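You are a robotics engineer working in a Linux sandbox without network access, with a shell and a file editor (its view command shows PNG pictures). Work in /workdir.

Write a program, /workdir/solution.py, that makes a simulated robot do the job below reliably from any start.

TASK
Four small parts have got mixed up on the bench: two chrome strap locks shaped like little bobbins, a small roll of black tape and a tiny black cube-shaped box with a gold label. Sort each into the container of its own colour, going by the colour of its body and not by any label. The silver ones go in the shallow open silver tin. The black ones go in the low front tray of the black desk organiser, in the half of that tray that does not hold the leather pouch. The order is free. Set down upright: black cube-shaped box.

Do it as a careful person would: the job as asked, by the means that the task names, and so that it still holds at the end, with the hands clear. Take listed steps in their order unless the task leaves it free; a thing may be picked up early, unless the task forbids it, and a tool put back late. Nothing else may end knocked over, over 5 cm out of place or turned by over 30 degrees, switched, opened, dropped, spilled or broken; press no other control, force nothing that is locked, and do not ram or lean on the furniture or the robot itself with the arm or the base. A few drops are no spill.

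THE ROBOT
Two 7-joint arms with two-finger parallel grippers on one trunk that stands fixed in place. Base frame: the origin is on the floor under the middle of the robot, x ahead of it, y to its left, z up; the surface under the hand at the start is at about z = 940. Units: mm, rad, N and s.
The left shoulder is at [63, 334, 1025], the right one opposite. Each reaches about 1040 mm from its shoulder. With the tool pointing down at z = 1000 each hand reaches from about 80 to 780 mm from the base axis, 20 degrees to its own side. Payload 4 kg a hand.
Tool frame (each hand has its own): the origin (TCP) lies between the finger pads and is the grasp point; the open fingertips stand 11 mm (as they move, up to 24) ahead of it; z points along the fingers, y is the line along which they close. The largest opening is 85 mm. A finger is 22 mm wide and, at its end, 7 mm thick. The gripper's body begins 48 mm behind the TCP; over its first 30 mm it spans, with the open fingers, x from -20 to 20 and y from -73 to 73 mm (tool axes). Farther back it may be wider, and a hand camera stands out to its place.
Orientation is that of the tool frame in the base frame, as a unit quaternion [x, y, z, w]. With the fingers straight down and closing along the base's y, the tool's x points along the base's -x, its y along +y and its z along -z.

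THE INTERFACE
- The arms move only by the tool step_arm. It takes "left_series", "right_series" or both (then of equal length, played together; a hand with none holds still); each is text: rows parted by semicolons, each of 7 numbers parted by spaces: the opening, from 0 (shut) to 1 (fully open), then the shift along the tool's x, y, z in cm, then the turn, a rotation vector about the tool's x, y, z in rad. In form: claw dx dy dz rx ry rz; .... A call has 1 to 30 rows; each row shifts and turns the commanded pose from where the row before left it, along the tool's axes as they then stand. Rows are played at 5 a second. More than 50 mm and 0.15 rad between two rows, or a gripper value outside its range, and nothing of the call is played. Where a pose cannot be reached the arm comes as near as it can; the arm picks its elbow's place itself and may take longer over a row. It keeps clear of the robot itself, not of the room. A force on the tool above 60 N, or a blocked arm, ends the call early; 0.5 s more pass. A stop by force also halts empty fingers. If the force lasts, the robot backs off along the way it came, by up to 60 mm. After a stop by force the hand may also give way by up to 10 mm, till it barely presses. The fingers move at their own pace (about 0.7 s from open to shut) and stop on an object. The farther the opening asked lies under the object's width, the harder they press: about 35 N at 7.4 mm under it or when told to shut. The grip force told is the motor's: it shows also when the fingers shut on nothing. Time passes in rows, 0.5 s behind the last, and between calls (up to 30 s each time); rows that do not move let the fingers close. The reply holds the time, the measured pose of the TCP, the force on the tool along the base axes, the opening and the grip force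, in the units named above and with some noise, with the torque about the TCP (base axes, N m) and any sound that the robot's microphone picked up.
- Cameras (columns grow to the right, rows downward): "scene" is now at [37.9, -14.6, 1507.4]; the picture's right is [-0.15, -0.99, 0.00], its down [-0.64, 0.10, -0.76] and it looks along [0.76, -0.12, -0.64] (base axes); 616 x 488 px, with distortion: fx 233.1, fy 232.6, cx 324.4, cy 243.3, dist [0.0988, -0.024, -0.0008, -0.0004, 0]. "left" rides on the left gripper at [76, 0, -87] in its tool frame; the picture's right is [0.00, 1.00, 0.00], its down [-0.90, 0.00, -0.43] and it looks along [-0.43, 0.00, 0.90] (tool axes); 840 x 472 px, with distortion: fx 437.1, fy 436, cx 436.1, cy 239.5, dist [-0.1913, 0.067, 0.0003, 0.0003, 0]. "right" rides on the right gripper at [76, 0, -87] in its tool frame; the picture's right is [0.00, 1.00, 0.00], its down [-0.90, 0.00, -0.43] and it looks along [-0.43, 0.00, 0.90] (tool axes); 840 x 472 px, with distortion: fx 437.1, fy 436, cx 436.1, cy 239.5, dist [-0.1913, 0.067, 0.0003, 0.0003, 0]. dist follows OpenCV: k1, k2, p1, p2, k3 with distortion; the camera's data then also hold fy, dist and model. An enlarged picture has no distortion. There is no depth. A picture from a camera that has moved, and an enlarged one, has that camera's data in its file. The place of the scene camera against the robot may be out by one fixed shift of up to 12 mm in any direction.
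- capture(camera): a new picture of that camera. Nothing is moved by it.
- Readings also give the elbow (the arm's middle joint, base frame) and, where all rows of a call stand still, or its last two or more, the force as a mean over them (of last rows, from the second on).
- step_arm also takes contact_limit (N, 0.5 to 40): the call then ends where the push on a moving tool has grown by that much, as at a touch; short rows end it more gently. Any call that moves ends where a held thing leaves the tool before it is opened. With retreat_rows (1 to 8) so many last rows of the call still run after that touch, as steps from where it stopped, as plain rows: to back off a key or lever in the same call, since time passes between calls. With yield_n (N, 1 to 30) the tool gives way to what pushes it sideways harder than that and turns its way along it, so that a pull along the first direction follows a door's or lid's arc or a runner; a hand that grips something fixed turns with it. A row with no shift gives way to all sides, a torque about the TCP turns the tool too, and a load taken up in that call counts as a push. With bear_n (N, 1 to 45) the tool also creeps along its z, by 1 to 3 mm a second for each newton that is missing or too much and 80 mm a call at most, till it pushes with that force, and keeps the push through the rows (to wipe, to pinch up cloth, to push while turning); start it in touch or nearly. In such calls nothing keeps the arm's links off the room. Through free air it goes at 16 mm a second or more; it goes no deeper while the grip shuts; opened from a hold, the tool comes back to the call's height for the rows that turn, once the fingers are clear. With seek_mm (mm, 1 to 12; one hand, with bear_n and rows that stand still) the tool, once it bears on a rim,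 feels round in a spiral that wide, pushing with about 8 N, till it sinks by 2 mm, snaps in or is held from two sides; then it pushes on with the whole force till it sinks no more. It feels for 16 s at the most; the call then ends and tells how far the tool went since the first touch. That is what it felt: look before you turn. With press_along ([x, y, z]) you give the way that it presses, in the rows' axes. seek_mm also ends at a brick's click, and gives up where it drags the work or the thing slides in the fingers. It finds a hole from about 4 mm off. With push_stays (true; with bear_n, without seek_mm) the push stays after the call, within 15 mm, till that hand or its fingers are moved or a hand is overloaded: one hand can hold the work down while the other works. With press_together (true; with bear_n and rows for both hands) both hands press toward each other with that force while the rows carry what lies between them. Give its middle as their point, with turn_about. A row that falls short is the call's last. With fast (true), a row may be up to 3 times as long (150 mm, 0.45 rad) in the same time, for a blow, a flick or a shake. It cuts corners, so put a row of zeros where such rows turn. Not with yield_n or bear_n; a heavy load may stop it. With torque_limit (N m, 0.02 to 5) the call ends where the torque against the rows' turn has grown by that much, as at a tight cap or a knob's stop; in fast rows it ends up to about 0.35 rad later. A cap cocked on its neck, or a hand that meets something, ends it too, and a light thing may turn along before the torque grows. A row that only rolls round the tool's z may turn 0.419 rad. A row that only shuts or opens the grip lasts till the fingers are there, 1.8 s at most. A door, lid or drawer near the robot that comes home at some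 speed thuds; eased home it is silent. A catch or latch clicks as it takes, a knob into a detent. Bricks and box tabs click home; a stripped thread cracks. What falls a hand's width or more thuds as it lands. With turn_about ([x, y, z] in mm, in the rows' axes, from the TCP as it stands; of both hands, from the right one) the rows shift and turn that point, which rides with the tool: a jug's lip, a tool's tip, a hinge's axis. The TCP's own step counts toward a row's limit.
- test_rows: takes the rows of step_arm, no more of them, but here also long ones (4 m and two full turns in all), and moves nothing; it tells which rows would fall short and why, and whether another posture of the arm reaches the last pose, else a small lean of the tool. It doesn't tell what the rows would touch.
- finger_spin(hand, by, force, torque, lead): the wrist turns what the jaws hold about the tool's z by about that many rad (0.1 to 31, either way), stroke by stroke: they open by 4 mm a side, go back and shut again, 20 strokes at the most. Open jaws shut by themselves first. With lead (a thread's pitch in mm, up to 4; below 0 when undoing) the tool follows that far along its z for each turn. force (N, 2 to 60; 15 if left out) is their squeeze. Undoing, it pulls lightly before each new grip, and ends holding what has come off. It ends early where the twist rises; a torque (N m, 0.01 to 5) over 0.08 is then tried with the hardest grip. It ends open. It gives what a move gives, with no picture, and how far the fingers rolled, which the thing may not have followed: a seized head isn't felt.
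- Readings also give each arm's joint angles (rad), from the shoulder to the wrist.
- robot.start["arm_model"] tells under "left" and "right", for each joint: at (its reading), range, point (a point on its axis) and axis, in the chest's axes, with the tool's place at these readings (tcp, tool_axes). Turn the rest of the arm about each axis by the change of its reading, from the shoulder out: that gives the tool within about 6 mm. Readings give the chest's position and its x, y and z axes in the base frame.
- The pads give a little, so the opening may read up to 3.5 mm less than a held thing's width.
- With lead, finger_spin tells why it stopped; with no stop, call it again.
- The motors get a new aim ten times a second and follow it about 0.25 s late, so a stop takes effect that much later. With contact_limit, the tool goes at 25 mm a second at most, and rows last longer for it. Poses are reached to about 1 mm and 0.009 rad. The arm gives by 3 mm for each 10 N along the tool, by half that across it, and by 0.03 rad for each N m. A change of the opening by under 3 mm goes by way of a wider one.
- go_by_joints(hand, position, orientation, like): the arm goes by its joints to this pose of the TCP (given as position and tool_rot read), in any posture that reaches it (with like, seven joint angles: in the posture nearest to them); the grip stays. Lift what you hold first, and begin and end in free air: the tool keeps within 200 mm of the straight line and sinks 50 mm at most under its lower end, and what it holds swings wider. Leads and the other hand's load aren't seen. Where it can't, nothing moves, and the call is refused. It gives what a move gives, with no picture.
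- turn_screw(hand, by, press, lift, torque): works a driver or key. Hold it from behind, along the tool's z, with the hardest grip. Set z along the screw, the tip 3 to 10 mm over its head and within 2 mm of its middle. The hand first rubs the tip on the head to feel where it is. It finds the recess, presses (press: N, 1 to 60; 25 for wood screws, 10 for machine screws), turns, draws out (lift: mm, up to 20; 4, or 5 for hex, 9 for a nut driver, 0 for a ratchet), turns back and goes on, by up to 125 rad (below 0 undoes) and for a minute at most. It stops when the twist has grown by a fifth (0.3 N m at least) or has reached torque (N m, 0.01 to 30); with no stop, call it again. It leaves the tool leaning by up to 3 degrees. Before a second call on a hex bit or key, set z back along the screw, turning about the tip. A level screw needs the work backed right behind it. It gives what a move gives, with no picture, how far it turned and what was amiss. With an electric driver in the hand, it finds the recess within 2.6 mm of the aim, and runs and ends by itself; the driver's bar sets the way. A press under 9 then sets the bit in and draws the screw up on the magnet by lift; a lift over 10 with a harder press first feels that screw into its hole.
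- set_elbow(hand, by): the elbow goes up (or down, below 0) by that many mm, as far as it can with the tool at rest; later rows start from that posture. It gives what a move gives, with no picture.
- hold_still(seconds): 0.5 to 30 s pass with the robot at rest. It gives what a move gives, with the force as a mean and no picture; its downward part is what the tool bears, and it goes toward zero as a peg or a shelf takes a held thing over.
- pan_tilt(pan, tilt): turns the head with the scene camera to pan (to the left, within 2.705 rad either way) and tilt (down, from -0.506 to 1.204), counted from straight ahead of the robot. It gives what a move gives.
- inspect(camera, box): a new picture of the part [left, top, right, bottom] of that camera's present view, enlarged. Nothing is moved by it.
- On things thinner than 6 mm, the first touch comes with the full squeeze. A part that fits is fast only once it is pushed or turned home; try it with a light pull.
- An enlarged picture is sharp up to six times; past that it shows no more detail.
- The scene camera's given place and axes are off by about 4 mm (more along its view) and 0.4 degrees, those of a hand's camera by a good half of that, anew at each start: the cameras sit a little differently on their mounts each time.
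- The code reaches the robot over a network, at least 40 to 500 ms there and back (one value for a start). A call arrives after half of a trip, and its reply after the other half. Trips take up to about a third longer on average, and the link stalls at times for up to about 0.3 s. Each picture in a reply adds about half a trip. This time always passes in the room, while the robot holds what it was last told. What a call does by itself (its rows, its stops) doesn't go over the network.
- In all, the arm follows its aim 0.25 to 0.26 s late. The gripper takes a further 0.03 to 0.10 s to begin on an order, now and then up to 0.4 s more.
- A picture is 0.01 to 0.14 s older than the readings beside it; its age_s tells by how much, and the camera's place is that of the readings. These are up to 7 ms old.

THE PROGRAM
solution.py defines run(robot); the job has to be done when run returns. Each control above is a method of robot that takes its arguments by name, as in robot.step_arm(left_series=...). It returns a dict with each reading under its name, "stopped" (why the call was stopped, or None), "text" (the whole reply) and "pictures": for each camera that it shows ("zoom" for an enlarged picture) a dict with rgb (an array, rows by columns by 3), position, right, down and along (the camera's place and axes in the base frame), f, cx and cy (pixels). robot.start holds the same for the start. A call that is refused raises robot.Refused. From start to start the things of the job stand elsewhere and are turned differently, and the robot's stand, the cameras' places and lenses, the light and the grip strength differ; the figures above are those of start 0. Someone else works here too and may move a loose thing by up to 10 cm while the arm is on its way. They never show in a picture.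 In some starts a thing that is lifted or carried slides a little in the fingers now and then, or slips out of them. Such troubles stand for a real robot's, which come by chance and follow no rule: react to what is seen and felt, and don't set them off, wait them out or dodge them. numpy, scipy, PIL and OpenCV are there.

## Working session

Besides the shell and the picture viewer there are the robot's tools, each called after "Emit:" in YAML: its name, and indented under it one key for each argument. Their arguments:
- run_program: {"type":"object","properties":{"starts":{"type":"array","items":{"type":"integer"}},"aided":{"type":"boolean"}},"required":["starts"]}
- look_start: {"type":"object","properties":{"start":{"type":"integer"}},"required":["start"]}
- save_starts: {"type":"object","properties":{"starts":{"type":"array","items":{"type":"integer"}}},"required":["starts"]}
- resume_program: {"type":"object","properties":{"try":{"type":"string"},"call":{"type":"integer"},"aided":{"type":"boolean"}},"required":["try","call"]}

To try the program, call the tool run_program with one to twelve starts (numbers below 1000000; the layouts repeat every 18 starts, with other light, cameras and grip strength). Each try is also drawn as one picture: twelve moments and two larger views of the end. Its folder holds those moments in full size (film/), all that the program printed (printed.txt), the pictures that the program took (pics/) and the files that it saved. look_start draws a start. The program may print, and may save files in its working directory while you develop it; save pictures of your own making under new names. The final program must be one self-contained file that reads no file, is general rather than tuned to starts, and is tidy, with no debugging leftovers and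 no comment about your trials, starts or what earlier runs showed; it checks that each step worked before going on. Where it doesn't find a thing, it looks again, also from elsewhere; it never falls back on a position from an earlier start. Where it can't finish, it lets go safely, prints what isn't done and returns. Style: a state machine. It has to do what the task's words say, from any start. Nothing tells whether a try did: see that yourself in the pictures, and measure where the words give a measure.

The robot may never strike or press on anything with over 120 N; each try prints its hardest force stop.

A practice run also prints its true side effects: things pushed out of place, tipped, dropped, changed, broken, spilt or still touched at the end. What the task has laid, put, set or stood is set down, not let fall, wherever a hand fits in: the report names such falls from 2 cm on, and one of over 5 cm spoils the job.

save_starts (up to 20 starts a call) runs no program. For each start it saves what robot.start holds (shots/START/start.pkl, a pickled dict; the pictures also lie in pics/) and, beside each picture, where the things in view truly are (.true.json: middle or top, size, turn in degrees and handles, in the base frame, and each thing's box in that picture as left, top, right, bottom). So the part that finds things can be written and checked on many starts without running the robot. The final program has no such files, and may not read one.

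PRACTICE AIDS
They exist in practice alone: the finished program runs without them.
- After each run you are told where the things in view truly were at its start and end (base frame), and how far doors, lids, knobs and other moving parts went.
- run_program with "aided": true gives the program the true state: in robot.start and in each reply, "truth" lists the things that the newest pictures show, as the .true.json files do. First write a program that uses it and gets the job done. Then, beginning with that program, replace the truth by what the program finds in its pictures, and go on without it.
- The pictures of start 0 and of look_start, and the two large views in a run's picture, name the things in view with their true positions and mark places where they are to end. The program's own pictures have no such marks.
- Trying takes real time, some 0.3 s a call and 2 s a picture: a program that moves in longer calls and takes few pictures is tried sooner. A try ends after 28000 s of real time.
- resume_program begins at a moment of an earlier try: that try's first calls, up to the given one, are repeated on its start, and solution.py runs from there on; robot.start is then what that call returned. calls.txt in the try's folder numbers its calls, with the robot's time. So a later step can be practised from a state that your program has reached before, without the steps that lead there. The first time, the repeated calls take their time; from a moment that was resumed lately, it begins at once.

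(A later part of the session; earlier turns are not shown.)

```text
   left t=101.8 goal [ 706.7  185.  1044. ] y0 l18 err [-1.8 -0.5 -2.9] ang 0.2 w 22.6 g 0.0 F [-0.7  0.1  0.1] q [ 0.24  0.65 -0.04  1.    0.11  1.19  2.85] elb 1360.0 
   carried [{'name': 'black shim box', 'centre': [420.0, -270.0, 959.0], 'size': [32.0, 32.0, 38.0], 'yaw': 0.0, 'tilt': 0, 'foot_top_z': [940.0, 978.0]}]
   left t=103.0 goal [ 706.7  185.  1044. ] y0 l18 err [-1.6  0.4 -1.6] ang 0.1 w 22.6 g 0.0 F [ 0.5 -0.1 -0.1] q [ 0.24  0.65 -0.04  1.    0.11  1.19  2.85] elb 1360.0 
   left t=105.2 goal [ 706.7  185.  1006. ] y0 l18 err [-0.8  0.9 -2.1] ang 0.1 w 22.6 g 0.0 F [ 0.  -0.1  0.4] q [ 0.23  0.66 -0.04  1.09  0.12  1.08  2.84] elb 1356.0 
   left t=107.7 goal [706.7 185.  988. ] y0 l18 err [-0.6  0.1 -1.7] ang 0.1 w 22.6 g 0.0 F [-0.2  0.2 -0.4] q [ 0.23  0.68 -0.04  1.13  0.12  1.03  2.83] elb 1351.1 
   down [{'name': 'black shim box', 'centre': [420.0, -270.0, 959.0], 'size': [32.0, 32.0, 38.0], 'yaw': 0.0, 'tilt': 0, 'foot_top_z': [940.0, 978.0]}]
   left t=108.8 grip 40 w 40.3 g 0.2 F [ 0.3 -0.2 -0.4] 
   left t=111.1 goal [ 694.3  185.  1082. ] y0 l18 err [ 0.2 -0.7 -1.3] ang 0.1 w 40.3 g 0.0 F [-0.2  1.4  0.5] q [ 0.25  0.62 -0.03  0.93  0.1   1.29  2.86] elb 1368.1 
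   left t=112.3 grip 85 w 84.6 g 0.0 F [-0.4 -0.2 -0.7] 
   placed [{'name': 'black shim box', 'centre': [420.0, -270.0, 959.0], 'size': [32.0, 32.0, 38.0], 'yaw': 0.0, 'tilt': 0, 'foot_top_z': [940.0, 978.0]}]
   left t=113.7 goal [ 656.  210. 1090.] y0 l15 err [-1.4 -1.7 -1.6] ang 0.4 w 84.6 g 0.1 F [1.3 0.1 0.4] q [ 0.21  0.53 -0.04  1.04  0.09  1.31  2.9 ] elb 1384.5 
   left t=116.1 goal [ 516.  210. 1150.] y15 l15 err [-0.1 -0.7  1.5] ang 0.4 w 84.6 g 0.1 F [ 0.2 -0.2 -0.1] q [ 0.33  0.22 -0.03  1.3   0.16  1.41  2.52] elb 1432.4

start 5: the program crashed; ended at 61 s after 41 calls; force stops 0; side effects: none; picture: runs/006_start5/film.png
truly, at the start (base frame, mm): chrome strap lock middle [495.0, -188.0, 952.0], turned -95.0 degrees; pick tin middle [655.0, -64.0, 950.0], turned -1.0 degrees; chrome strap lock middle [337.0, -290.0, 952.0], turned 140.0 degrees; roll of black tape middle [232.0, -307.0, 949.0], turned 30.0 degrees; organiser front tray top [716.0, 260.0, 944.0], turned 0.0 degrees; black shim box middle [420.0, -220.0, 959.0], turned 0.0 degrees; first string fine tuner middle [381.0, 131.0, 1011.0], turned to -0.0 degrees (shut -900.0, open 900.0); second string fine tuner middle [370.0, 132.0, 1010.0], turned to -0.0 degrees (shut -900.0, open 900.0); third string fine tuner middle [360.0, 134.0, 1010.0], turned to -0.0 degrees (shut -900.0, open 900.0); fourth string fine tuner middle [349.0, 135.0, 1010.0], turned to -0.0 degrees (shut -900.0, open 900.0); fifth string fine tuner middle [339.0, 136.0, 1010.0], turned to -0.0 degrees (shut -900.0, open 900.0); sixth string fine tuner middle [328.0, 137.0, 1010.0], turned to -0.0 degrees (shut -900.0, open 900.0); seventh string fine tuner middle [318.0, 138.0, 1011.0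], turned to -0.0 degrees (shut -900.0, open 900.0); tremolo arm middle [456.0, 172.0, 1040.0], turned to 0.1 degrees (shut 0.0, open -100.0); floating bridge middle [351.0, 157.0, 1002.0], turned to 0.0 degrees (shut 0.0, open 11.0); guitar volume knob middle [435.0, 164.0, 1009.0], turned to 0.0 degrees (shut 0.0, open 300.0)
truly, at the end (base frame, mm): chrome strap lock middle [636.0, -64.0, 956.0], turned -95.0 degrees; pick tin middle [655.0, -64.0, 950.0], turned -1.0 degrees; chrome strap lock middle [672.0, -65.0, 956.0], turned 139.0 degrees; roll of black tape middle [232.0, -307.0, 949.0], turned 30.0 degrees; organiser front tray top [716.0, 260.0, 944.0], turned 0.0 degrees; black shim box middle [420.0, -220.0, 959.0], turned 0.0 degrees; tremolo arm middle [456.0, 172.0, 1040.0], turned to 0.1 degrees (shut 0.0, open -100.0); high e string middle [403.0, 491.0, 1055.0], slid to -0.0 (shut 0.0, open 3.0); high b string middle [394.0, 492.0, 1055.0], slid to -0.0 (shut 0.0, open 3.0); pickup switch middle [463.0, 192.0, 1014.0], turned to 30.0 degrees (shut -30.0, open 30.0); third string middle [386.0, 493.0, 1055.0], slid to -0.0 (shut 0.0, open 3.0); fourth string middle [377.0, 493.0, 1055.0], slid to -0.0 (shut 0.0, open 3.0); electric guitar middle [377.0, 546.0, 1024.0], turned -4.0 degrees; fifth string middle [368.0, 494.0, 1055.0], slid to -0.0 (shut 0.0, open 3.0); low e string middle [360.0, 494.0, 1055.0], slid to -0.0 (shut 0.0, open 3.0); low b string middle [351.0, 495.0, 1055.0], slid to -0.0 (shut 0.0, open 3.0)
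truly, parts that move: first string fine tuner turns from -900 (shut) to 900 (open) degrees: -0 at the start, -0 to -0 on the way, -0 at the end; second string fine tuner turns from -900 (shut) to 900 (open) degrees: -0 at the start, -0 to -0 on the way, -0 at the end; third string fine tuner turns from -900 (shut) to 900 (open) degrees: -0 at the start, -0 to -0 on the way, -0 at the end; fourth string fine tuner turns from -900 (shut) to 900 (open) degrees: -0 at the start, -0 to -0 on the way, -0 at the end; fifth string fine tuner turns from -900 (shut) to 900 (open) degrees: -0 at the start, -0 to -0 on the way, -0 at the end; sixth string fine tuner turns from -900 (shut) to 900 (open) degrees: -0 at the start, -0 to -0 on the way, -0 at the end; seventh string fine tuner turns from -900 (shut) to 900 (open) degrees: -0 at the start, -0 to -0 on the way, -0 at the end; tremolo arm turns from 0 (shut) to -100 (open) degrees: 0.1 at the start, 0.1 to 0.1 on the way, 0.1 at the end
   lifted {'name': 'chrome strap lock', 'centre': [335.0, -289.0, 998.0], 'size': [18.0, 18.0, 24.0], 'yaw': 140.0, 'tilt': 0, 'foot_top_z': [986.0, 1010.0]}
   right t=47.3 goal [ 668.6  -64.3 1029. ] y0 l8 err [ 0.9 -2.1 -0.2] ang 0.3 w 11.6 g 25.2 F [ 0.3 -0.4 -0.5] q [ 0.51  0.83  0.24  0.66 -0.13  1.53  2.78] elb 1309.1 
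   carried {'name': 'chrome strap lock', 'centre': [673.0, -66.0, 1006.0], 'size': [18.0, 18.0, 24.0], 'yaw': 140.0, 'tilt': 0, 'foot_top_z': [994.0, 1019.0]}
   right t=48.8 goal [668.6 -64.3 994. ] y0 l8 err [-1.1 -0.8 -0. ] ang 0.3 w 11.6 g 25.8 F [ 0.1  0.3 -0.1] q [ 0.53  0.83  0.28  0.79 -0.16  1.42  2.8 ] elb 1307.9 
   right t=51.7 goal [668.6 -64.3 973. ] y0 l8 err [ 0.2 -1.   5.3] ang 0.3 w 11.6 g 25.3 F [-0.6  0.5  1.3] q [ 0.53  0.83  0.27  0.82 -0.16  1.37  2.8 ] elb 1309.8 stopped in row 11 (right hand): the force on the tool changed by as much as was asked; the commanded pose now lies on the row's line, as far along as the tool got
   down {'name': 'chrome strap lock', 'centre': [672.0, -65.0, 956.0], 'size': [18.0, 18.0, 24.0], 'yaw': 140.0, 'tilt': 0, 'foot_top_z': [944.0, 968.0]}
   right t=52.8 grip 24 w 23.6 g 0.1 F [0.4 0.4 0.1] 
   right t=54.5 goal [ 656.7  -64.3 1063.2] y0 l8 err [-0.   0.2  0.6] ang 0.4 w 23.6 g 0.1 F [ 0.6  0.1 -0.5] q [ 0.52  0.81  0.26  0.58 -0.13  1.63  2.77] elb 1313.3 
   right t=56.3 grip 85 w 85.1 g 0.0 F [0.4 0.2 1. ] 
   placed {'name': 'chrome strap lock', 'centre': [672.0, -65.0, 956.0], 'size': [18.0, 18.0, 24.0], 'yaw': 139.0, 'tilt': 0, 'foot_top_z': [944.0, 968.0]} [{'name': 'pick tin', 'centre': [655.0, -64.0, 950.0], 'size': [85.0, 60.0, 20.0], 'yaw': -1.0, 'tilt': 0, 'foot_top_z': [940.0, 960.0]}]
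   right t=61.1 goal [ 250. -680. 1150.] y-85 l0 err [-1.8  0.4  1.3] ang 0.3 w 85.1 g 0.0 F [ 0.9 -0.1 -0.3] q [-0.38  0.26  0.97  1.32 -0.22  1.68  2.97] elb 1431.0 
Traceback (most recent call last):
  File "solution.py", line 87, in run
    try: run2(robot)
         ~~~~^^^^^^^
  File "solution.py", line 145, in run2
    if tray is None: tray=np.array([t for t in LOG[0]['truth'] if t['name']=='organiser front tray'][0]['top'])
                                   ~~~~~~~~~~~~~~~~~~~~~~~~~~~~~~~~~~~~~~~~~~~~~~~~~~~~~~~~~~~~~~~~~^^^
IndexError: list index out of range

start 6: the program ran to its end; ended at 117 s after 86 calls; force stops 0; side effects: none; picture: runs/006_start6/film.png
truly, at the start (base frame, mm): chrome strap lock middle [381.0, -58.0, 952.0], turned 82.0 degrees; pick tin middle [723.0, -59.0, 950.0], turned 34.0 degrees; chrome strap lock middle [463.0, -182.0, 952.0], turned 125.0 degrees; roll of black tape middle [338.0, -144.0, 949.0], turned 162.0 degrees; black shim box middle [520.0, -220.0, 959.0], turned 0.0 degrees; seventh string fine tuner middle [418.0, 138.0, 1011.0], turned to -0.0 degrees (shut -900.0, open 900.0); sixth string fine tuner middle [428.0, 137.0, 1010.0], turned to -0.0 degrees (shut -900.0, open 900.0); fifth string fine tuner middle [439.0, 136.0, 1010.0], turned to -0.0 degrees (shut -900.0, open 900.0); fourth string fine tuner middle [449.0, 135.0, 1010.0], turned to -0.0 degrees (shut -900.0, open 900.0); third string fine tuner middle [460.0, 134.0, 1010.0], turned to -0.0 degrees (shut -900.0, open 900.0); second string fine tuner middle [470.0, 132.0, 1010.0], turned to -0.0 degrees (shut -900.0, open 900.0); floating bridge middle [451.0, 157.0, 1002.0], turned to 0.0 degrees (shut 0.0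, open 11.0); first string fine tuner middle [481.0, 131.0, 1011.0], turned to -0.0 degrees (shut -900.0, open 900.0); strap button middle [443.0, 58.0, 966.0], turned to -0.0 degrees (shut 0.0, open 360.0); pale green cloth middle [342.0, 41.0, 949.0], its own corners [[354.0, 79.0, 945.0], [390.0, 48.0, 965.0], [334.0, -10.0, 943.0], [290.0, 36.0, 946.0]], 98% lying open; guitar volume knob middle [535.0, 164.0, 1009.0], turned to 0.0 degrees (shut 0.0, open 300.0)
truly, at the end (base frame, mm): chrome strap lock middle [708.0, -70.0, 956.0], turned 51.0 degrees; pick tin middle [723.0, -59.0, 950.0], turned 34.0 degrees; chrome strap lock middle [737.0, -51.0, 956.0], turned 125.0 degrees; roll of black tape middle [817.0, 286.0, 957.0], turned 162.0 degrees; organiser front tray top [816.0, 260.0, 944.0], turned 0.0 degrees; black shim box middle [813.0, 233.0, 967.0], turned 0.0 degrees; tremolo arm middle [556.0, 172.0, 1040.0], turned to 0.1 degrees (shut 0.0, open -100.0); guitar volume knob middle [535.0, 164.0, 1009.0], turned to 0.0 degrees (shut 0.0, open 300.0); guitar tone knob middle [569.0, 118.0, 1004.0], turned to 300.0 degrees (shut 0.0, open 300.0); electric guitar middle [477.0, 546.0, 1024.0], turned -4.0 degrees; black cross screwdriver middle [709.0, 335.0, 954.0], turned 78.0 degrees; floating bridge middle [451.0, 157.0, 1002.0], turned to 0.0 degrees (shut 0.0, open 11.0); bronze hex key middle [762.0, 334.0, 966.0], turned -128.0 degrees; black shim box lid middle [813.0, 233.0, 989.0], turned 0.0 degrees; black pliers middle [745.0, 156.0, 945.0], turned -90.0 degrees; yellow polishing cloth middle [674.0, 430.0, 952.0], its own corners [[638.0, 578.0, 946.0], [639.0, 281.0, 945.0], [695.0, 306.0, 961.0], [723.0, 584.0, 946.0]], 80% lying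 open
truly, parts that move: seventh string fine tuner turns from -900 (shut) to 900 (open) degrees: -0 at the start, -0 to -0 on the way, -0 at the end; sixth string fine tuner turns from -900 (shut) to 900 (open) degrees: -0 at the start, -0 to -0 on the way, -0 at the end; fifth string fine tuner turns from -900 (shut) to 900 (open) degrees: -0 at the start, -0 to -0 on the way, -0 at the end; fourth string fine tuner turns from -900 (shut) to 900 (open) degrees: -0 at the start, -0 to -0 on the way, -0 at the end; third string fine tuner turns from -900 (shut) to 900 (open) degrees: -0 at the start, -0 to -0 on the way, -0 at the end; second string fine tuner turns from -900 (shut) to 900 (open) degrees: -0 at the start, -0 to -0 on the way, -0 at the end; floating bridge turns from 0 (shut) to 11 (open) degrees: 0 at the start, 0 to 0 on the way, 0 at the end; first string fine tuner turns from -900 (shut) to 900 (open) degrees: -0 at the start, -0 to -0 on the way, -0 at the end
20.0, -220.0, 959.0], 'size': [32.0, 32.0, 38.0], 'yaw': 0.0, 'tilt': 0, 'foot_top_z': [940.0, 978.0]}
   left t=97.7 goal [ 508.  -220.  1030.3] y0 l18 err [-0.4  1.1 -0.8] ang 0.4 w 32.2 g 35.3 F [-0.1  0.  -0.3] q [ 0.96  0.96 -0.2   0.43  0.44  1.6   2.13] elb 1263.4 
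   lifted {'name': 'black shim box', 'centre': [514.0, -219.0, 1001.0], 'size': [32.0, 32.0, 38.0], 'yaw': 0.0, 'tilt': 0, 'foot_top_z': [982.0, 1020.0]}
   left t=102.5 goal [ 756.  235. 1044.] y0 l18 err [1.7 5.2 1.8] ang 0.3 w 32.2 g 35.2 F [ 0.2 -0.1 -0.3] q [ 0.04  0.79 -0.3   0.75  0.29  1.32  2.88] elb 1320.9 
   left t=104.1 goal [ 806.7  235.  1044. ] y0 l18 err [1.2 1.  0. ] ang 0.2 w 32.2 g 34.9 F [0.6 0.4 0.1] q [ 0.11  1.03 -0.28  0.26  0.3   1.56  2.96] elb 1242.1 
   carried [{'name': 'black shim box', 'centre': [815.0, 236.0, 1016.0], 'size': [32.0, 32.0, 38.0], 'yaw': 0.0, 'tilt': 1, 'foot_top_z': [997.0, 1035.0]}]
   left t=105.1 goal [ 806.7  235.  1044. ] y0 l18 err [ 0.6  0.7 -0.6] ang 0.4 w 32.2 g 34.9 F [-0.1 -0.1  0.1] q [ 0.1   1.02 -0.28  0.28  0.3   1.54  2.96] elb 1247.4 
   left t=107.2 goal [ 806.7  235.  1006. ] y0 l18 err [-1.9 -1.7  0.8] ang 0.3 w 32.2 g 35.1 F [-0.4 -0.5 -0.3] q [ 0.08  0.96 -0.29  0.52  0.3   1.37  2.92] elb 1266.4 
   left t=109.4 goal [806.7 235.  988. ] y0 l18 err [-0.2 -1.3  7.7] ang 0.2 w 32.2 g 35.6 F [0.8 0.6 0.6] q [ 0.08  0.97 -0.29  0.54  0.3   1.34  2.91] elb 1262.7 stopped in row 7 (left hand): the force on the tool changed by as much as was asked; the commanded pose now lies on the row's line, as far along as the tool got
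   down [{'name': 'black shim box', 'centre': [813.0, 234.0, 967.0], 'size': [32.0, 32.0, 38.0], 'yaw': 0.0, 'tilt': 1, 'foot_top_z': [948.0, 986.0]}]
   left t=110.4 grip 40 w 39.9 g 0.0 F [ 0.4  0.5 -0.1] 
   left t=112.5 goal [ 794.3  235.  1082. ] y0 l18 err [-0.2 -0.5 -0.4] ang 0.1 w 39.9 g 0.1 F [-0.4 -0.3 -0.6] q [ 0.14  1.07 -0.26  0.02  0.31  1.74  3.  ] elb 1230.5 
   left t=113.8 grip 85 w 85.2 g 0.0 F [0.3 0.3 0.7] 
   placed [{'name': 'black shim box', 'centre': [813.0, 233.0, 967.0], 'size': [32.0, 32.0, 38.0], 'yaw': 0.0, 'tilt': 0, 'foot_top_z': [948.0, 986.0]}]
   left t=114.9 goal [ 756.  260. 1090.] y0 l15 err [ 0.5 -0.2 -0.7] ang 0.2 w 85.2 g 0.1 F [ 0.   0.4 -0.5] q [ 0.06  0.86 -0.22  0.43  0.22  1.59  2.99] elb 1300.4 
   left t=116.6 goal [ 616.  260. 1150.] y15 l15 err [-3.1  1.5  0.8] ang 0.2 w 85.2 g 0.0 F [ 0.2 -0.7  1.7] q [ 0.07  0.43 -0.21  1.02  0.21  1.47  2.64] elb 1407.1

start 7: the program ran to its end; ended at 157 s after 90 calls; force stops 0; side effects: none; picture: runs/006_start7/film.png
truly, at the start (base frame, mm): chrome strap lock middle [413.0, -178.0, 952.0], turned 159.0 degrees; pick tin middle [590.0, -85.0, 950.0], turned 104.0 degrees; chrome strap lock middle [314.0, -318.0, 952.0], turned -79.0 degrees; roll of black tape middle [229.0, -239.0, 949.0], turned 58.0 degrees; organiser front tray top [766.0, 210.0, 944.0], turned 0.0 degrees; black shim box middle [470.0, -270.0, 959.0], turned 0.0 degrees; tremolo arm middle [506.0, 122.0, 1040.0], turned to 0.1 degrees (shut 0.0, open -100.0); first string fine tuner middle [431.0, 81.0, 1011.0], turned to -0.0 degrees (shut -900.0, open 900.0); second string fine tuner middle [420.0, 82.0, 1010.0], turned to -0.0 degrees (shut -900.0, open 900.0);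 third string fine tuner middle [410.0, 84.0, 1010.0], turned to -0.0 degrees (shut -900.0, open 900.0); fourth string fine tuner middle [399.0, 85.0, 1010.0], turned to -0.0 degrees (shut -900.0, open 900.0); guitar volume knob middle [485.0, 114.0, 1009.0], turned to 0.0 degrees (shut 0.0, open 300.0); fifth string fine tuner middle [389.0, 86.0, 1010.0], turned to -0.0 degrees (shut -900.0, open 900.0); guitar tone knob middle [519.0, 68.0, 1004.0], turned to 300.0 degrees (shut 0.0, open 300.0); sixth string fine tuner middle [378.0, 87.0, 1010.0], turned to -0.0 degrees (shut -900.0, open 900.0); floating bridge middle [401.0, 107.0, 1002.0], turned to 0.0 degrees (shut 0.0, open 11.0)
truly, at the end (base frame, mm): chrome strap lock middle [595.0, -102.0, 956.0], turned 162.0 degrees; pick tin middle [590.0, -85.0, 950.0], turned 104.0 degrees; chrome strap lock middle [587.0, -68.0, 956.0], turned -49.0 degrees; roll of black tape middle [229.0, -239.0, 949.0], turned 58.0 degrees; organiser front tray top [766.0, 210.0, 944.0], turned 0.0 degrees; black shim box middle [764.0, 186.0, 967.0], turned 0.0 degrees; tremolo arm middle [506.0, 122.0, 1040.0], turned to 0.1 degrees (shut 0.0, open -100.0); guitar volume knob middle [485.0, 114.0, 1009.0], turned to 0.0 degrees (shut 0.0, open 300.0); guitar tone knob middle [519.0, 68.0, 1004.0], turned to 300.0 degrees (shut 0.0, open 300.0); electric guitar middle [427.0, 496.0, 1024.0], turned -4.0 degrees; black cross screwdriver middle [659.0, 285.0, 954.0], turned 78.0 degrees; floating bridge middle [401.0, 107.0, 1002.0], turned to 0.0 degrees (shut 0.0, open 11.0); bronze hex key middle [712.0, 284.0, 966.0], turned -128.0 degrees; black shim box lid middle [764.0, 186.0, 989.0], turned 0.0 degrees; black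 pliers middle [695.0, 106.0, 945.0], turned -90.0 degrees; small clear bag middle [714.0, 290.0, 945.0], turned 0.0 degrees
truly, parts that move: tremolo arm turns from 0 (shut) to -100 (open) degrees: 0.1 at the start, 0.1 to 0.1 on the way, 0.1 at the end; first string fine tuner turns from -900 (shut) to 900 (open) degrees: -0 at the start, -0 to -0 on the way, -0 at the end; second string fine tuner turns from -900 (shut) to 900 (open) degrees: -0 at the start, -0 to -0 on the way, -0 at the end; third string fine tuner turns from -900 (shut) to 900 (open) degrees: -0 at the start, -0 to -0 on the way, -0 at the end; fourth string fine tuner turns from -900 (shut) to 900 (open) degrees: -0 at the start, -0 to -0 on the way, -0 at the end; guitar volume knob turns from 0 (shut) to 300 (open) degrees: 0 at the start, 0 to 0 on the way, 0 at the end; fifth string fine tuner turns from -900 (shut) to 900 (open) degrees: -0 at the start, -0 to -0 on the way, -0 at the end; guitar tone knob turns from 0 (shut) to 300 (open) degrees: 300 at the start, 300 to 300 on the way, 300 at the end
9.0], 'size': [32.0, 32.0, 38.0], 'yaw': 0.0, 'tilt': 0, 'foot_top_z': [940.0, 978.0]}
   left t=131.7 goal [ 453.  -270.  1029.7] y0 l26 err [-0.4  1.6 -0.5] ang 0.4 w 32.1 g 23.9 F [ 0.6  0.1 -0.9] q [ 1.07  0.96 -0.39  0.51  0.75  1.56  1.9 ] elb 1263.7 
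   lifted {'name': 'black shim box', 'centre': [463.0, -268.0, 1001.0], 'size': [32.0, 32.0, 38.0], 'yaw': 0.0, 'tilt': 0, 'foot_top_z': [983.0, 1020.0]}
   left t=137.4 goal [ 706.   185.  1044.2] y0 l26 err [-0.8  0.9 -0.3] ang 0.2 w 32.1 g 24.0 F [-1.1 -0.7  0.4] q [-0.03  0.62 -0.57  1.2   0.57  1.02  2.55] elb 1368.6 
   left t=139.9 goal [ 753.6  185.  1044.2] y0 l26 err [-0.7  1.4 -1. ] ang 0.2 w 32.1 g 23.8 F [ 0.8 -0.3  0.6] q [ 0.01  0.74 -0.56  0.99  0.58  1.1   2.62] elb 1336.8 
   carried [{'name': 'black shim box', 'centre': [764.0, 186.0, 1015.0], 'size': [32.0, 32.0, 38.0], 'yaw': 0.0, 'tilt': 0, 'foot_top_z': [997.0, 1034.0]}]
   left t=141.8 goal [ 753.6  185.  1044.2] y0 l26 err [-0.9  1.7  0.3] ang 0.2 w 32.1 g 23.4 F [-0.3  0.   0.6] q [ 0.01  0.73 -0.56  0.98  0.58  1.11  2.62] elb 1339.3 
   left t=144.4 goal [ 753.6  185.  1006.2] y0 l26 err [-0.2  1.6 -1. ] ang 0.1 w 32.1 g 23.6 F [ 0.6  0.1 -0.1] q [ 0.    0.75 -0.54  1.08  0.61  1.    2.57] elb 1335.3 
   left t=147.0 goal [753.6 185.  988.2] y0 l26 err [-0.4  1.2  6.8] ang 0.2 w 32.1 g 23.4 F [0.6 1.1 0. ] q [ 0.    0.76 -0.53  1.1   0.61  0.98  2.56] elb 1331.1 stopped in row 8 (left hand): the force on the tool changed by as much as was asked; the commanded pose now lies on the row's line, as far along as the tool got
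   down [{'name': 'black shim box', 'centre': [764.0, 186.0, 967.0], 'size': [32.0, 32.0, 38.0], 'yaw': 0.0, 'tilt': 0, 'foot_top_z': [948.0, 986.0]}]
   left t=148.4 grip 40 w 40.8 g 0.1 F [ 0.1 -0.7  0. ] 
   left t=150.8 goal [ 736.1  185.  1080.1] y0 l26 err [-0.1 -0.5 -0.1] ang 0.2 w 40.8 g 0.0 F [ 0.3  0.8 -0.7] q [ 0.01  0.68 -0.57  0.96  0.56  1.18  2.63] elb 1356.5 
   left t=152.5 grip 85 w 85.3 g 0.1 F [ 0.3 -0.2  0.5] 
   placed [{'name': 'black shim box', 'centre': [764.0, 186.0, 967.0], 'size': [32.0, 32.0, 38.0], 'yaw': 0.0, 'tilt': 0, 'foot_top_z': [948.0, 986.0]}]
   left t=154.7 goal [ 706.  210. 1090.] y0 l15 err [-0.1  0.   0.4] ang 0.1 w 85.3 g 0.0 F [ 0.1 -0.2  0.6] q [ 0.    0.74 -0.59  0.74  0.49  1.49  2.75] elb 1336.5 
   left t=157.2 goal [ 566.  210. 1150.] y15 l15 err [-0.2  0.3 -0.1] ang 0.2 w 85.3 g 0.1 F [ 0.3 -0.3 -0.3] q [-0.04  0.39 -0.58  1.13  0.39  1.49  2.39] elb 1416.2

start 8: the program ran to its end; ended at 142 s after 86 calls; force stops 0; side effects: none; picture: runs/006_start8/film.png
truly, at the start (base frame, mm): chrome strap lock middle [388.0, -70.0, 952.0], turned -158.0 degrees; pick tin middle [570.0, -40.0, 950.0], turned 90.0 degrees; chrome strap lock middle [383.0, -267.0, 952.0], turned -19.0 degrees; roll of black tape middle [186.0, -184.0, 949.0], turned -85.0 degrees; organiser front tray top [716.0, 260.0, 944.0], turned 0.0 degrees; black shim box middle [420.0, -220.0, 959.0], turned 0.0 degrees; first string fine tuner middle [381.0, 131.0, 1011.0], turned to -0.0 degrees (shut -900.0, open 900.0); second string fine tuner middle [370.0, 132.0, 1010.0], turned to -0.0 degrees (shut -900.0, open 900.0); third string fine tuner middle [360.0, 134.0, 1010.0], turned to -0.0 degrees (shut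 -900.0, open 900.0); fourth string fine tuner middle [349.0, 135.0, 1010.0], turned to -0.0 degrees (shut -900.0, open 900.0); fifth string fine tuner middle [339.0, 136.0, 1010.0], turned to -0.0 degrees (shut -900.0, open 900.0); sixth string fine tuner middle [328.0, 137.0, 1010.0], turned to -0.0 degrees (shut -900.0, open 900.0); seventh string fine tuner middle [318.0, 138.0, 1011.0], turned to -0.0 degrees (shut -900.0, open 900.0); tremolo arm middle [456.0, 172.0, 1040.0], turned to 0.1 degrees (shut 0.0, open -100.0); floating bridge middle [351.0, 157.0, 1002.0], turned to 0.0 degrees (shut 0.0, open 11.0); guitar tone knob middle [469.0, 118.0, 1004.0], turned to 300.0 degrees (shut 0.0, open 300.0)
truly, at the end (base frame, mm): chrome strap lock middle [570.0, -58.0, 956.0], turned -158.0 degrees; pick tin middle [570.0, -42.0, 950.0], turned 90.0 degrees; chrome strap lock middle [569.0, -26.0, 956.0], turned -1.0 degrees; roll of black tape middle [716.0, 285.0, 957.0], turned -84.0 degrees; organiser front tray top [716.0, 260.0, 944.0], turned 0.0 degrees; black shim box middle [714.0, 235.0, 967.0], turned 0.0 degrees; tremolo arm middle [456.0, 172.0, 1040.0], turned to 0.1 degrees (shut 0.0, open -100.0); pickup switch middle [463.0, 192.0, 1014.0], turned to 30.0 degrees (shut -30.0, open 30.0); guitar volume knob middle [435.0, 164.0, 1009.0], turned to 0.0 degrees (shut 0.0, open 300.0); guitar tone knob middle [469.0, 118.0, 1004.0], turned to 300.0 degrees (shut 0.0, open 300.0); electric guitar middle [377.0, 546.0, 1024.0], turned -4.0 degrees; black cross screwdriver middle [609.0, 335.0, 954.0], turned 78.0 degrees; bronze hex key middle [662.0, 334.0, 966.0], turned -128.0 degrees; floating bridge middle [351.0, 157.0, 1002.0], turned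 to 0.0 degrees (shut 0.0, open 11.0); black shim box lid middle [714.0, 235.0, 989.0], turned 0.0 degrees; black pliers middle [645.0, 156.0, 945.0], turned -90.0 degrees
truly, parts that move: first string fine tuner turns from -900 (shut) to 900 (open) degrees: -0 at the start, -0 to -0 on the way, -0 at the end; second string fine tuner turns from -900 (shut) to 900 (open) degrees: -0 at the start, -0 to -0 on the way, -0 at the end; third string fine tuner turns from -900 (shut) to 900 (open) degrees: -0 at the start, -0 to -0 on the way, -0 at the end; fourth string fine tuner turns from -900 (shut) to 900 (open) degrees: -0 at the start, -0 to -0 on the way, -0 at the end; fifth string fine tuner turns from -900 (shut) to 900 (open) degrees: -0 at the start, -0 to -0 on the way, -0 at the end; sixth string fine tuner turns from -900 (shut) to 900 (open) degrees: -0 at the start, -0 to -0 on the way, -0 at the end; seventh string fine tuner turns from -900 (shut) to 900 (open) degrees: -0 at the start, -0 to -0 on the way, -0 at the end; tremolo arm turns from 0 (shut) to -100 (open) degrees: 0.1 at the start, 0.1 to 0.1 on the way, 0.1 at the end
0.0, -219.0, 959.0], 'size': [32.0, 32.0, 38.0], 'yaw': 0.0, 'tilt': 0, 'foot_top_z': [940.0, 978.0]}
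   left t=117.0 goal [ 408.  -220.  1030.3] y0 l18 err [ 0.4 -1.3 -1. ] ang 0.1 w 32.0 g 28.2 F [0.4 0.3 0.5] q [ 1.03  0.79 -0.29  0.8   0.5   1.47  1.89] elb 1325.0 
   lifted {'name': 'black shim box', 'centre': [416.0, -221.0, 1003.0], 'size': [32.0, 32.0, 38.0], 'yaw': 0.0, 'tilt': 0, 'foot_top_z': [984.0, 1022.0]}
   left t=122.4 goal [ 656.  235. 1044.] y0 l18 err [-0.5 -1.6  0.8] ang 0.1 w 32.0 g 27.9 F [0. 0. 0.] q [-0.02  0.52 -0.36  1.24  0.29  1.11  2.78] elb 1390.1 
   left t=124.6 goal [ 706.7  235.  1044. ] y0 l18 err [-0.9  1.2  0.1] ang 0.3 w 32.0 g 28.0 F [-0.1 -0.3 -0.4] q [ 0.    0.65 -0.35  1.04  0.31  1.19  2.82] elb 1362.3 
   carried [{'name': 'black shim box', 'centre': [713.0, 236.0, 1018.0], 'size': [32.0, 32.0, 38.0], 'yaw': 0.0, 'tilt': 0, 'foot_top_z': [999.0, 1037.0]}]
   left t=126.2 goal [ 706.7  235.  1044. ] y0 l18 err [-1.   1.3 -0.4] ang 0.3 w 32.0 g 28.0 F [-0.1  0.4 -0.1] q [ 0.    0.64 -0.35  1.04  0.31  1.18  2.82] elb 1362.3 
   left t=128.7 goal [ 706.7  235.  1006. ] y0 l18 err [-0.8 -0.3 -0.3] ang 0.3 w 32.0 g 28.0 F [-0.6  0.   0.1] q [ 0.    0.66 -0.34  1.13  0.32  1.08  2.79] elb 1358.2 
   left t=131.4 goal [706.7 235.  988. ] y0 l18 err [ 0.1 -0.5  4.9] ang 0.5 w 32.0 g 28.3 F [ 0.1 -0.4  1.2] q [-0.    0.67 -0.34  1.16  0.33  1.04  2.78] elb 1357.7 stopped in row 9 (left hand): the force on the tool changed by as much as was asked; the commanded pose now lies on the row's line, as far along as the tool got
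   down [{'name': 'black shim box', 'centre': [714.0, 235.0, 967.0], 'size': [32.0, 32.0, 38.0], 'yaw': 0.0, 'tilt': 1, 'foot_top_z': [948.0, 986.0]}]
   left t=132.7 grip 40 w 40.0 g 0.0 F [-0.4 -0.3 -0.8] 
   left t=134.9 goal [ 694.3  235.  1082. ] y0 l18 err [1.9 0.4 0.3] ang 0.4 w 40.0 g 0.1 F [ 0.7 -0.4 -0.7] q [ 0.    0.62 -0.37  0.95  0.3   1.31  2.83] elb 1368.2 
   left t=136.4 grip 85 w 85.2 g 0.0 F [-0.5 -0.1  0.3] 
   placed [{'name': 'black shim box', 'centre': [714.0, 235.0, 967.0], 'size': [32.0, 32.0, 38.0], 'yaw': 0.0, 'tilt': 0, 'foot_top_z': [948.0, 986.0]}]
   left t=138.9 goal [ 656.  260. 1090.] y0 l15 err [ 0.5  1.3 -1.2] ang 0.4 w 85.2 g 0.0 F [ 0.1 -0.6  0.1] q [-0.06  0.55 -0.39  1.05  0.27  1.33  2.86] elb 1384.6 
   left t=141.9 goal [ 516.  260. 1150.] y15 l15 err [3.8 1.3 1.1] ang 0.4 w 85.2 g 0.1 F [ 0.   0.4 -0.3] q [-0.06  0.21 -0.38  1.33  0.21  1.4   2.57] elb 1433.4

start 9: the program ran to its end; ended at 114 s after 86 calls; force stops 0; side effects: none; picture: runs/006_start9/film.png
truly, at the start (base frame, mm): chrome strap lock middle [287.0, -179.0, 952.0], turned 143.0 degrees; pick tin middle [355.0, -91.0, 950.0], turned 28.0 degrees; chrome strap lock middle [301.0, -363.0, 952.0], turned -50.0 degrees; roll of black tape middle [215.0, -171.0, 949.0], turned 2.0 degrees; organiser front tray top [716.0, 260.0, 944.0], turned 0.0 degrees; black shim box middle [420.0, -220.0, 959.0], turned 0.0 degrees; first string fine tuner middle [381.0, 131.0, 1011.0], turned to -0.0 degrees (shut -900.0, open 900.0); second string fine tuner middle [370.0, 132.0, 1010.0], turned to -0.0 degrees (shut -900.0, open 900.0); third string fine tuner middle [360.0, 134.0, 1010.0], turned to -0.0 degrees (shut -900.0,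 open 900.0); fourth string fine tuner middle [349.0, 135.0, 1010.0], turned to -0.0 degrees (shut -900.0, open 900.0); fifth string fine tuner middle [339.0, 136.0, 1010.0], turned to -0.0 degrees (shut -900.0, open 900.0); sixth string fine tuner middle [328.0, 137.0, 1010.0], turned to -0.0 degrees (shut -900.0, open 900.0); seventh string fine tuner middle [318.0, 138.0, 1011.0], turned to -0.0 degrees (shut -900.0, open 900.0); tremolo arm middle [456.0, 172.0, 1040.0], turned to 0.1 degrees (shut 0.0, open -100.0); floating bridge middle [351.0, 157.0, 1002.0], turned to 0.0 degrees (shut 0.0, open 11.0); guitar tone knob middle [469.0, 118.0, 1004.0], turned to 300.0 degrees (shut 0.0, open 300.0)
truly, at the end (base frame, mm): chrome strap lock middle [341.0, -100.0, 956.0], turned 159.0 degrees; pick tin middle [355.0, -91.0, 950.0], turned 28.0 degrees; chrome strap lock middle [370.0, -83.0, 956.0], turned -5.0 degrees; roll of black tape middle [718.0, 286.0, 957.0], turned 3.0 degrees; organiser front tray top [716.0, 260.0, 944.0], turned 0.0 degrees; black shim box middle [716.0, 234.0, 967.0], turned 0.0 degrees; tremolo arm middle [456.0, 172.0, 1040.0], turned to 0.1 degrees (shut 0.0, open -100.0); pickup switch middle [463.0, 192.0, 1014.0], turned to 30.0 degrees (shut -30.0, open 30.0); guitar volume knob middle [435.0, 164.0, 1009.0], turned to 0.0 degrees (shut 0.0, open 300.0); guitar tone knob middle [469.0, 118.0, 1004.0], turned to 300.0 degrees (shut 0.0, open 300.0); electric guitar middle [377.0, 546.0, 1024.0], turned -4.0 degrees; first string fine tuner middle [381.0, 131.0, 1011.0], turned to -0.0 degrees (shut -900.0, open 900.0); second string fine tuner middle [370.0, 132.0, 1010.0], turned to -0.0 degrees (shut -900.0, open 900.0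); black cross screwdriver middle [609.0, 335.0, 954.0], turned 78.0 degrees; floating bridge middle [351.0, 157.0, 1002.0], turned to 0.0 degrees (shut 0.0, open 11.0); third string fine tuner middle [360.0, 134.0, 1010.0], turned to -0.0 degrees (shut -900.0, open 900.0)
truly, parts that move: first string fine tuner turns from -900 (shut) to 900 (open) degrees: -0 at the start, -0 to -0 on the way, -0 at the end; second string fine tuner turns from -900 (shut) to 900 (open) degrees: -0 at the start, -0 to -0 on the way, -0 at the end; third string fine tuner turns from -900 (shut) to 900 (open) degrees: -0 at the start, -0 to -0 on the way, -0 at the end; fourth string fine tuner turns from -900 (shut) to 900 (open) degrees: -0 at the start, -0 to -0 on the way, -0 at the end; fifth string fine tuner turns from -900 (shut) to 900 (open) degrees: -0 at the start, -0 to -0 on the way, -0 at the end; sixth string fine tuner turns from -900 (shut) to 900 (open) degrees: -0 at the start, -0 to -0 on the way, -0 at the end; seventh string fine tuner turns from -900 (shut) to 900 (open) degrees: -0 at the start, -0 to -0 on the way, -0 at the end; tremolo arm turns from 0 (shut) to -100 (open) degrees: 0.1 at the start, 0.1 to 0.1 on the way, 0.1 at the end
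.0, 959.0], 'size': [32.0, 32.0, 38.0], 'yaw': 0.0, 'tilt': 0, 'foot_top_z': [940.0, 978.0]}
   left t=95.5 goal [ 408.  -220.  1030.3] y0 l18 err [-1.4  0.4 -0.2] ang 0.1 w 32.2 g 24.6 F [ 0.  -0.4 -0.5] q [ 1.04  0.78 -0.27  0.82  0.48  1.46  1.89] elb 1327.5 
   lifted {'name': 'black shim box', 'centre': [416.0, -220.0, 1003.0], 'size': [32.0, 32.0, 38.0], 'yaw': 0.0, 'tilt': 0, 'foot_top_z': [984.0, 1022.0]}
   left t=100.2 goal [ 656.  235. 1044.] y0 l18 err [-0.3 -0.5  0.3] ang 0.1 w 32.2 g 24.3 F [-0.3 -1.1 -0.2] q [-0.01  0.52 -0.35  1.25  0.28  1.1   2.79] elb 1391.1 
   left t=101.7 goal [ 706.7  235.  1044. ] y0 l18 err [ 0.4 -0.9  0.5] ang 0.1 w 32.2 g 25.3 F [ 0.1 -0.1  0.1] q [ 0.01  0.65 -0.34  1.02  0.3   1.2   2.82] elb 1361.2 
   carried [{'name': 'black shim box', 'centre': [716.0, 234.0, 1017.0], 'size': [32.0, 32.0, 38.0], 'yaw': 0.0, 'tilt': 0, 'foot_top_z': [998.0, 1036.0]}]
   left t=102.6 goal [ 706.7  235.  1044. ] y0 l18 err [ 0.1 -0.7  1. ] ang 0.1 w 32.2 g 24.4 F [ 0.8 -0.2  0.2] q [ 0.01  0.65 -0.34  1.03  0.3   1.19  2.82] elb 1361.2 
   left t=104.8 goal [ 706.7  235.  1006. ] y0 l18 err [-0.8 -0.8  0.8] ang 0.1 w 32.2 g 24.3 F [-0.5 -0.2 -0.6] q [ 0.02  0.66 -0.3   1.13  0.29  1.08  2.81] elb 1357.0 
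   left t=107.3 goal [706.7 235.  988. ] y0 l18 err [ 0.2 -0.7  6.3] ang 0.1 w 32.2 g 24.4 F [-0.8  0.3  0.1] q [ 0.02  0.67 -0.3   1.15  0.3   1.05  2.8 ] elb 1354.9 stopped in row 10 (left hand): the force on the tool changed by as much as was asked; the commanded pose now lies on the row's line, as far along as the tool got
   down [{'name': 'black shim box', 'centre': [716.0, 234.0, 967.0], 'size': [32.0, 32.0, 38.0], 'yaw': 0.0, 'tilt': 0, 'foot_top_z': [948.0, 986.0]}]
   left t=108.5 grip 40 w 40.3 g 0.2 F [ 0.3  0.1 -0.4] 
   left t=110.4 goal [ 694.3  235.  1082. ] y0 l18 err [0.2 0.4 0.9] ang 0.2 w 40.3 g 0.0 F [ 0.5  0.1 -0.3] q [ 0.02  0.61 -0.33  0.98  0.28  1.28  2.84] elb 1371.1 
   left t=111.6 grip 85 w 85.5 g 0.0 F [-0.8  0.1  0.8] 
   placed [{'name': 'black shim box', 'centre': [716.0, 234.0, 967.0], 'size': [32.0, 32.0, 38.0], 'yaw': 0.0, 'tilt': 1, 'foot_top_z': [948.0, 986.0]}]
   left t=112.7 goal [ 656.  260. 1090.] y0 l15 err [0.7 1.1 0.6] ang 0.1 w 85.5 g 0.1 F [-0.1  0.2  0.9] q [-0.05  0.54 -0.35  1.05  0.24  1.33  2.88] elb 1385.0 
   left t=114.2 goal [ 516.  260. 1150.] y15 l15 err [-0.4  0.9 -0.9] ang 0.2 w 85.5 g 0.0 F [-0.1  0.7 -0.4] q [-0.03  0.2  -0.34  1.36  0.21  1.38  2.57] elb 1440.2
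```

```bash
cd /workdir; grep -E "SLIP|MOVED|NO PLAN|short" runs/006_*/printed.txt | cut -c1-330; grep -h "stopped" runs/006_*/printed.txt | grep -v "as much as was asked" | cut -c1-400 | head; for s in 3 4 7; do echo == $s; grep -A5 "PLAN roll" runs/006_start$s/printed.txt | cut -c1-220; done
```

```text
runs/006_start1/printed.txt:MOVED LATE {'name': 'chrome strap lock', 'centre': [261.0, -125.0, 952.0], 'size': [18.0, 18.0, 24.0], 'yaw': -92.0, 'tilt': 0, 'foot_top_z': [940.0, 964.0]} {'name': 'chrome strap lock', 'centre': [279.0, -221.0, 952.0], 'size': [18.0, 18.0, 24.0], 'yaw': -92.0, 'tilt': 0, 'foot_top_z': [940.0, 964.0
runs/006_start3/printed.txt:left hand would fall short: row 1, 2, 3 (row 1: the arm would meet the other arm; short by 156.0 mm and 0.279 rad; no clear posture reaches the last pose from here; it does with the tool turned by [0.0, -0.262, 0.052] rad about the base axes)
runs/006_start3/printed.txt:left hand would fall short: row 1, 2 (row 1: the arm would meet the other arm; short by 303.0 mm and 0.157 rad; no clear posture reaches the last pose from here)
runs/006_start4/printed.txt:left hand would fall short: row 1, 2 (row 1: the arm would meet the other arm; short by 265.0 mm and 0.017 rad; no clear posture reaches the last pose from here; it does with the tool turned by [-0.262, 0.0, -0.07] rad about the base axes)
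runs/006_start4/printed.txt:left hand would fall short: row 1, 2 (row 1: the arm would meet the other arm; short by 299.0 mm and 0.035 rad; no clear posture reaches the last pose from here)
runs/006_start7/printed.txt:MOVED LATE {'name': 'chrome strap lock', 'centre': [413.0, -178.0, 952.0], 'size': [18.0, 18.0, 24.0], 'yaw': 159.0, 'tilt': 0, 'foot_top_z': [940.0, 964.0]} {'name': 'chrome strap lock', 'centre': [354.0, -159.0, 952.0], 'size': [18.0, 18.0, 24.0], 'yaw': 162.0, 'tilt': 0, 'foot_top_z': [940.0, 964.0
runs/006_start7/printed.txt:left hand would fall short: row 2, 3 (row 2: the arm would meet the other arm; short by 53.0 mm and 0.0 rad; no clear posture reaches the last pose from here; it does with the tool turned by [-0.262, 0.0, -0.07] rad about the base axes)
runs/006_start7/printed.txt:left hand would fall short: row 1, 2 (row 1: the arm would meet the other arm; short by 64.0 mm and 0.035 rad; another posture of the arm reaches the last pose)
== 3
PLAN roll of black tape [ 14. -45.]
   left t=61.4 goal [ 566.   60. 1130.] y0 l15 err [ 2.6 -3.  -0.4] ang 0.3 w 85.3 g 0.0 F [ 0.4 -0.7  0.4] q [ 0.52  0.48 -0.08  0.99  0.18  1.45  2.55] elb 1398.3 
left hand would fall short: row 1, 2, 3 (row 1: the arm would meet the other arm; short by 156.0 mm and 0.279 rad; no clear posture reaches the last pose from here; it does with the tool turned by [0.0, -0.262, 0.052] ra
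   left t=62.8 goal [ 362.7 -324.7 1040.1] y-45 l14 err [175.3 326.4  80.4] ang 38.8 w 76.5 g 0.0 F [0.  1.1 0.5] q [ 0.61  0.49 -0.12  1.    0.21  1.43  2.53] elb 1397.1 
   left t=64.5 goal [ 370.  -332.   998.4] y-45 l14 err [165.6 329.  120.2] ang 38.2 w 76.5 g 0.1 F [0.2 0.1 0. ] q [ 0.62  0.5  -0.13  1.01  0.21  1.43  2.53] elb 1396.2 
   left t=67.2 goal [ 375.5 -337.5  967.3] y-45 l14 err [159.8 332.8 151. ] ang 37.7 w 76.5 g 0.1 F [0.  1.  0.8] q [ 0.62  0.5  -0.13  1.    0.21  1.43  2.54] elb 1392.2 
== 4
PLAN roll of black tape [14.  0.]
   left t=61.4 goal [ 516.   60. 1130.] y0 l15 err [ 0.9 -1.4  4.9] ang 0.2 w 85.2 g 0.1 F [ 0.6 -0.7  0.1] q [0.68 0.36 0.1  1.16 0.11 1.41 2.55] elb 1418.0 
left hand would fall short: row 1, 2 (row 1: the arm would meet the other arm; short by 265.0 mm and 0.017 rad; no clear posture reaches the last pose from here; it does with the tool turned by [-0.262, 0.0, -0.07] rad a
   left t=62.8 goal [ 234.7 -118.  1040.1] y0 l14 err [213.5 136.1  82.6] ang 1.1 w 76.7 g 0.1 F [ 0.6 -0.3  0.6] q [0.83 0.3  0.06 1.29 0.17 1.37 2.35] elb 1426.6 
   left t=63.9 goal [ 245.1 -118.   998.4] y0 l14 err [198.9 133.4 121. ] ang 1.1 w 76.7 g 0.1 F [-0.1  0.6  0.2] q [0.84 0.3  0.05 1.3  0.17 1.36 2.34] elb 1427.9 
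   left t=65.7 goal [ 252.9 -118.   967.3] y0 l14 err [190.9 132.4 151.5] ang 1.1 w 76.7 g 0.0 F [ 0.3  0.3 -0.5] q [0.84 0.3  0.05 1.3  0.17 1.36 2.34] elb 1426.5 
== 7
PLAN roll of black tape [14.  0.]
   left t=83.9 goal [ 566.   60. 1130.] y0 l15 err [-0.1  0.4 -2. ] ang 0.2 w 85.4 g 0.0 F [ 0.2 -0.6 -0.3] q [ 0.55  0.47 -0.02  1.02  0.16  1.44  2.57] elb 1399.4 
left hand would fall short: row 2, 3 (row 2: the arm would meet the other arm; short by 53.0 mm and 0.0 rad; no clear posture reaches the last pose from here; it does with the tool turned by [-0.262, 0.0, -0.07] rad abou
   left t=87.7 goal [ 208.7 -239.  1040.1] y0 l14 err [34.6 33.4 35.1] ang 0.4 w 76.5 g 0.1 F [0.6 0.4 0.2] q [ 1.32  0.59 -0.12  0.98  0.31  1.53  1.72] elb 1376.7 
   left t=90.3 goal [ 219.1 -239.   998.4] y0 l14 err [24.3 32.7 76.7] ang 0.4 w 76.5 g 0.1 F [-1.   0.3  0.5] q [ 1.32  0.59 -0.12  0.98  0.31  1.53  1.72] elb 1376.3 
   left t=91.5 goal [ 226.9 -239.   967.3] y0 l14 err [ 16.5  32.7 106.7] ang 0.4 w 76.5 g 0.0 F [ 0.9  0.4 -1.1] q [ 1.32  0.59 -0.12  0.98  0.31  1.53  1.72] elb 1376.3 
```

```bash
cd /workdir; for s in 3 4 7; do echo == $s; grep -B3 "PLAN roll" runs/006_start$s/printed.txt | cut -c1-220 | grep "right t"; done; grep -B3 -A3 "MOVED" runs/006_start1/printed.txt | cut -c1-120;  grep -B3 -A1 "MOVED" runs/006_start7/printed.txt | cut -c1-120; grep -A12 "PLAN lock" runs/006_start3/printed.txt | grep "right t" | sed -e 's/err.*q \[/q [/' | cut -c1-130 | sed -n '1p;10,18p'
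```

```text
== 3
   right t=56.3 goal [ 250. -680. 1150.] y-85 l0 err [ 387.2  577.2 -118.3] ang 85.3 w 84.9 g 0.0 F [-0.3  1.1 -0.6] q [ 0.74  1.13  1.83  0.72 -1.45  2.05 -3.06] elb 1199.2 
== 4
   right t=56.1 goal [ 250. -680. 1150.] y-85 l0 err [374.  573.6 -81.4] ang 86.6 w 85.0 g 0.0 F [0.7 0.5 0. ] q [ 0.74  1.04  1.72  0.68 -1.32  2.05 -3.06] elb 1232.8 
== 7
   right t=77.5 goal [ 250. -680. 1150.] y-85 l0 err [42.1 69.3  2.5] ang 14.2 w 85.2 g 0.1 F [-0.8 -1.2 -0.3] q [-3.06 -0.43 -1.56  1.37 -0.44  1.76 -2.96] elb 1403.9 
PLAN lock [ 0. 30. 15.]
   right t=15.4 goal [ 261.  -125.  1048.7] y30 l0 err [ 1.9  0.1 -0.2] ang 0.1 w 40.5 g 0.1 F [ 0.3 -1.2 -0.4] q [ 0.83
   right t=17.0 goal [ 261.  -125.  1005.7] y30 l0 err [ 1.7 -1.9 -0.4] ang 0.2 w 40.5 g 0.1 F [-1.  -0.4  0. ] q [0.82 
MOVED LATE {'name': 'chrome strap lock', 'centre': [261.0, -125.0, 952.0], 'size': [18.0, 18.0, 24.0], 'yaw': -92.0, 'ti
   right t=17.9 goal [ 261.  -125.  1048.7] y30 l0 err [ 3.1 -1.7 -2.2] ang 0.2 w 40.5 g 0.0 F [ 0.4  0.2 -0.1] q [ 0.82
   right t=19.7 goal [ 279.  -221.  1048.7] y30 l0 err [2.4 2.8 3.3] ang 0.0 w 40.5 g 0.0 F [-0.3 -0.1 -0.1] q [ 1.13 -0
   right t=21.3 goal [ 279.  -221.  1005.7] y30 l0 err [0.5 0.4 0.4] ang 0.1 w 40.5 g 0.0 F [-0.8  0.1 -0.4] q [ 1.23 -0
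PLAN lock [0. 0. 0.]
   right t=17.6 goal [ 413.  -178.  1048.7] y0 l0 err [ 0.7 -0.4 -0.3] ang 0.3 w 39.6 g 0.0 F [-0.1  0.3  0.5] q [-1.83 
   right t=19.9 goal [ 413.  -178.  1005.7] y0 l0 err [-0.4  0.  -0. ] ang 0.2 w 39.6 g 0.2 F [-0.4 -0.3  0.4] q [-1.84 
MOVED LATE {'name': 'chrome strap lock', 'centre': [413.0, -178.0, 952.0], 'size': [18.0, 18.0, 24.0], 'yaw': 159.0, 'ti
   right t=21.1 goal [ 413.  -178.  1048.7] y0 l0 err [-0.1 -1.2  0.2] ang 0.4 w 39.6 g 0.1 F [-0.2  0.4 -0.9] q [-1.83 
   right t=12.6 goal [ 540.   -88.  1048.7] y15 l0 q [ 1.03  0.83  1.42  1.11 -0.84  1.77 -2.79] elb 1303.1 
   right t=36.0 goal [ 299.  -390.  1005.7] y-30 l0 q [ 1.07  0.72  2.2   2.13 -0.57  1.5  -2.36] elb 1337.9 
   right t=38.1 goal [ 299.  -390.   973.7] y-30 l0 q [ 1.04  0.75  2.13  2.19 -0.62  1.44 -2.34] elb 1329.1 
   right t=39.3 grip 2 w 11.7 g 22.0 F [0.3 0.3 0.1] 
   right t=40.5 goal [ 299.  -390.  1018.7] y-30 l0 q [ 1.08  0.72  2.21  2.08 -0.55  1.55 -2.38] elb 1339.0 
   right t=45.1 goal [ 659.7  -96.  1027.7] y0 l0 q [ 0.73  1.13  1.82  0.75 -1.44  2.05 -3.06] elb 1197.2 
   right t=46.2 goal [659.7 -96.  992.7] y0 l0 q [ 0.72  1.16  1.85  0.74 -1.48  2.05 -3.06] elb 1188.9 
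   right t=51.6 goal [659.7 -96.  971.7] y0 l0 q [ 0.73  1.2   1.78  0.74 -1.46  1.97 -3.06] elb 1170.1 stopped in row 24 (right h
```

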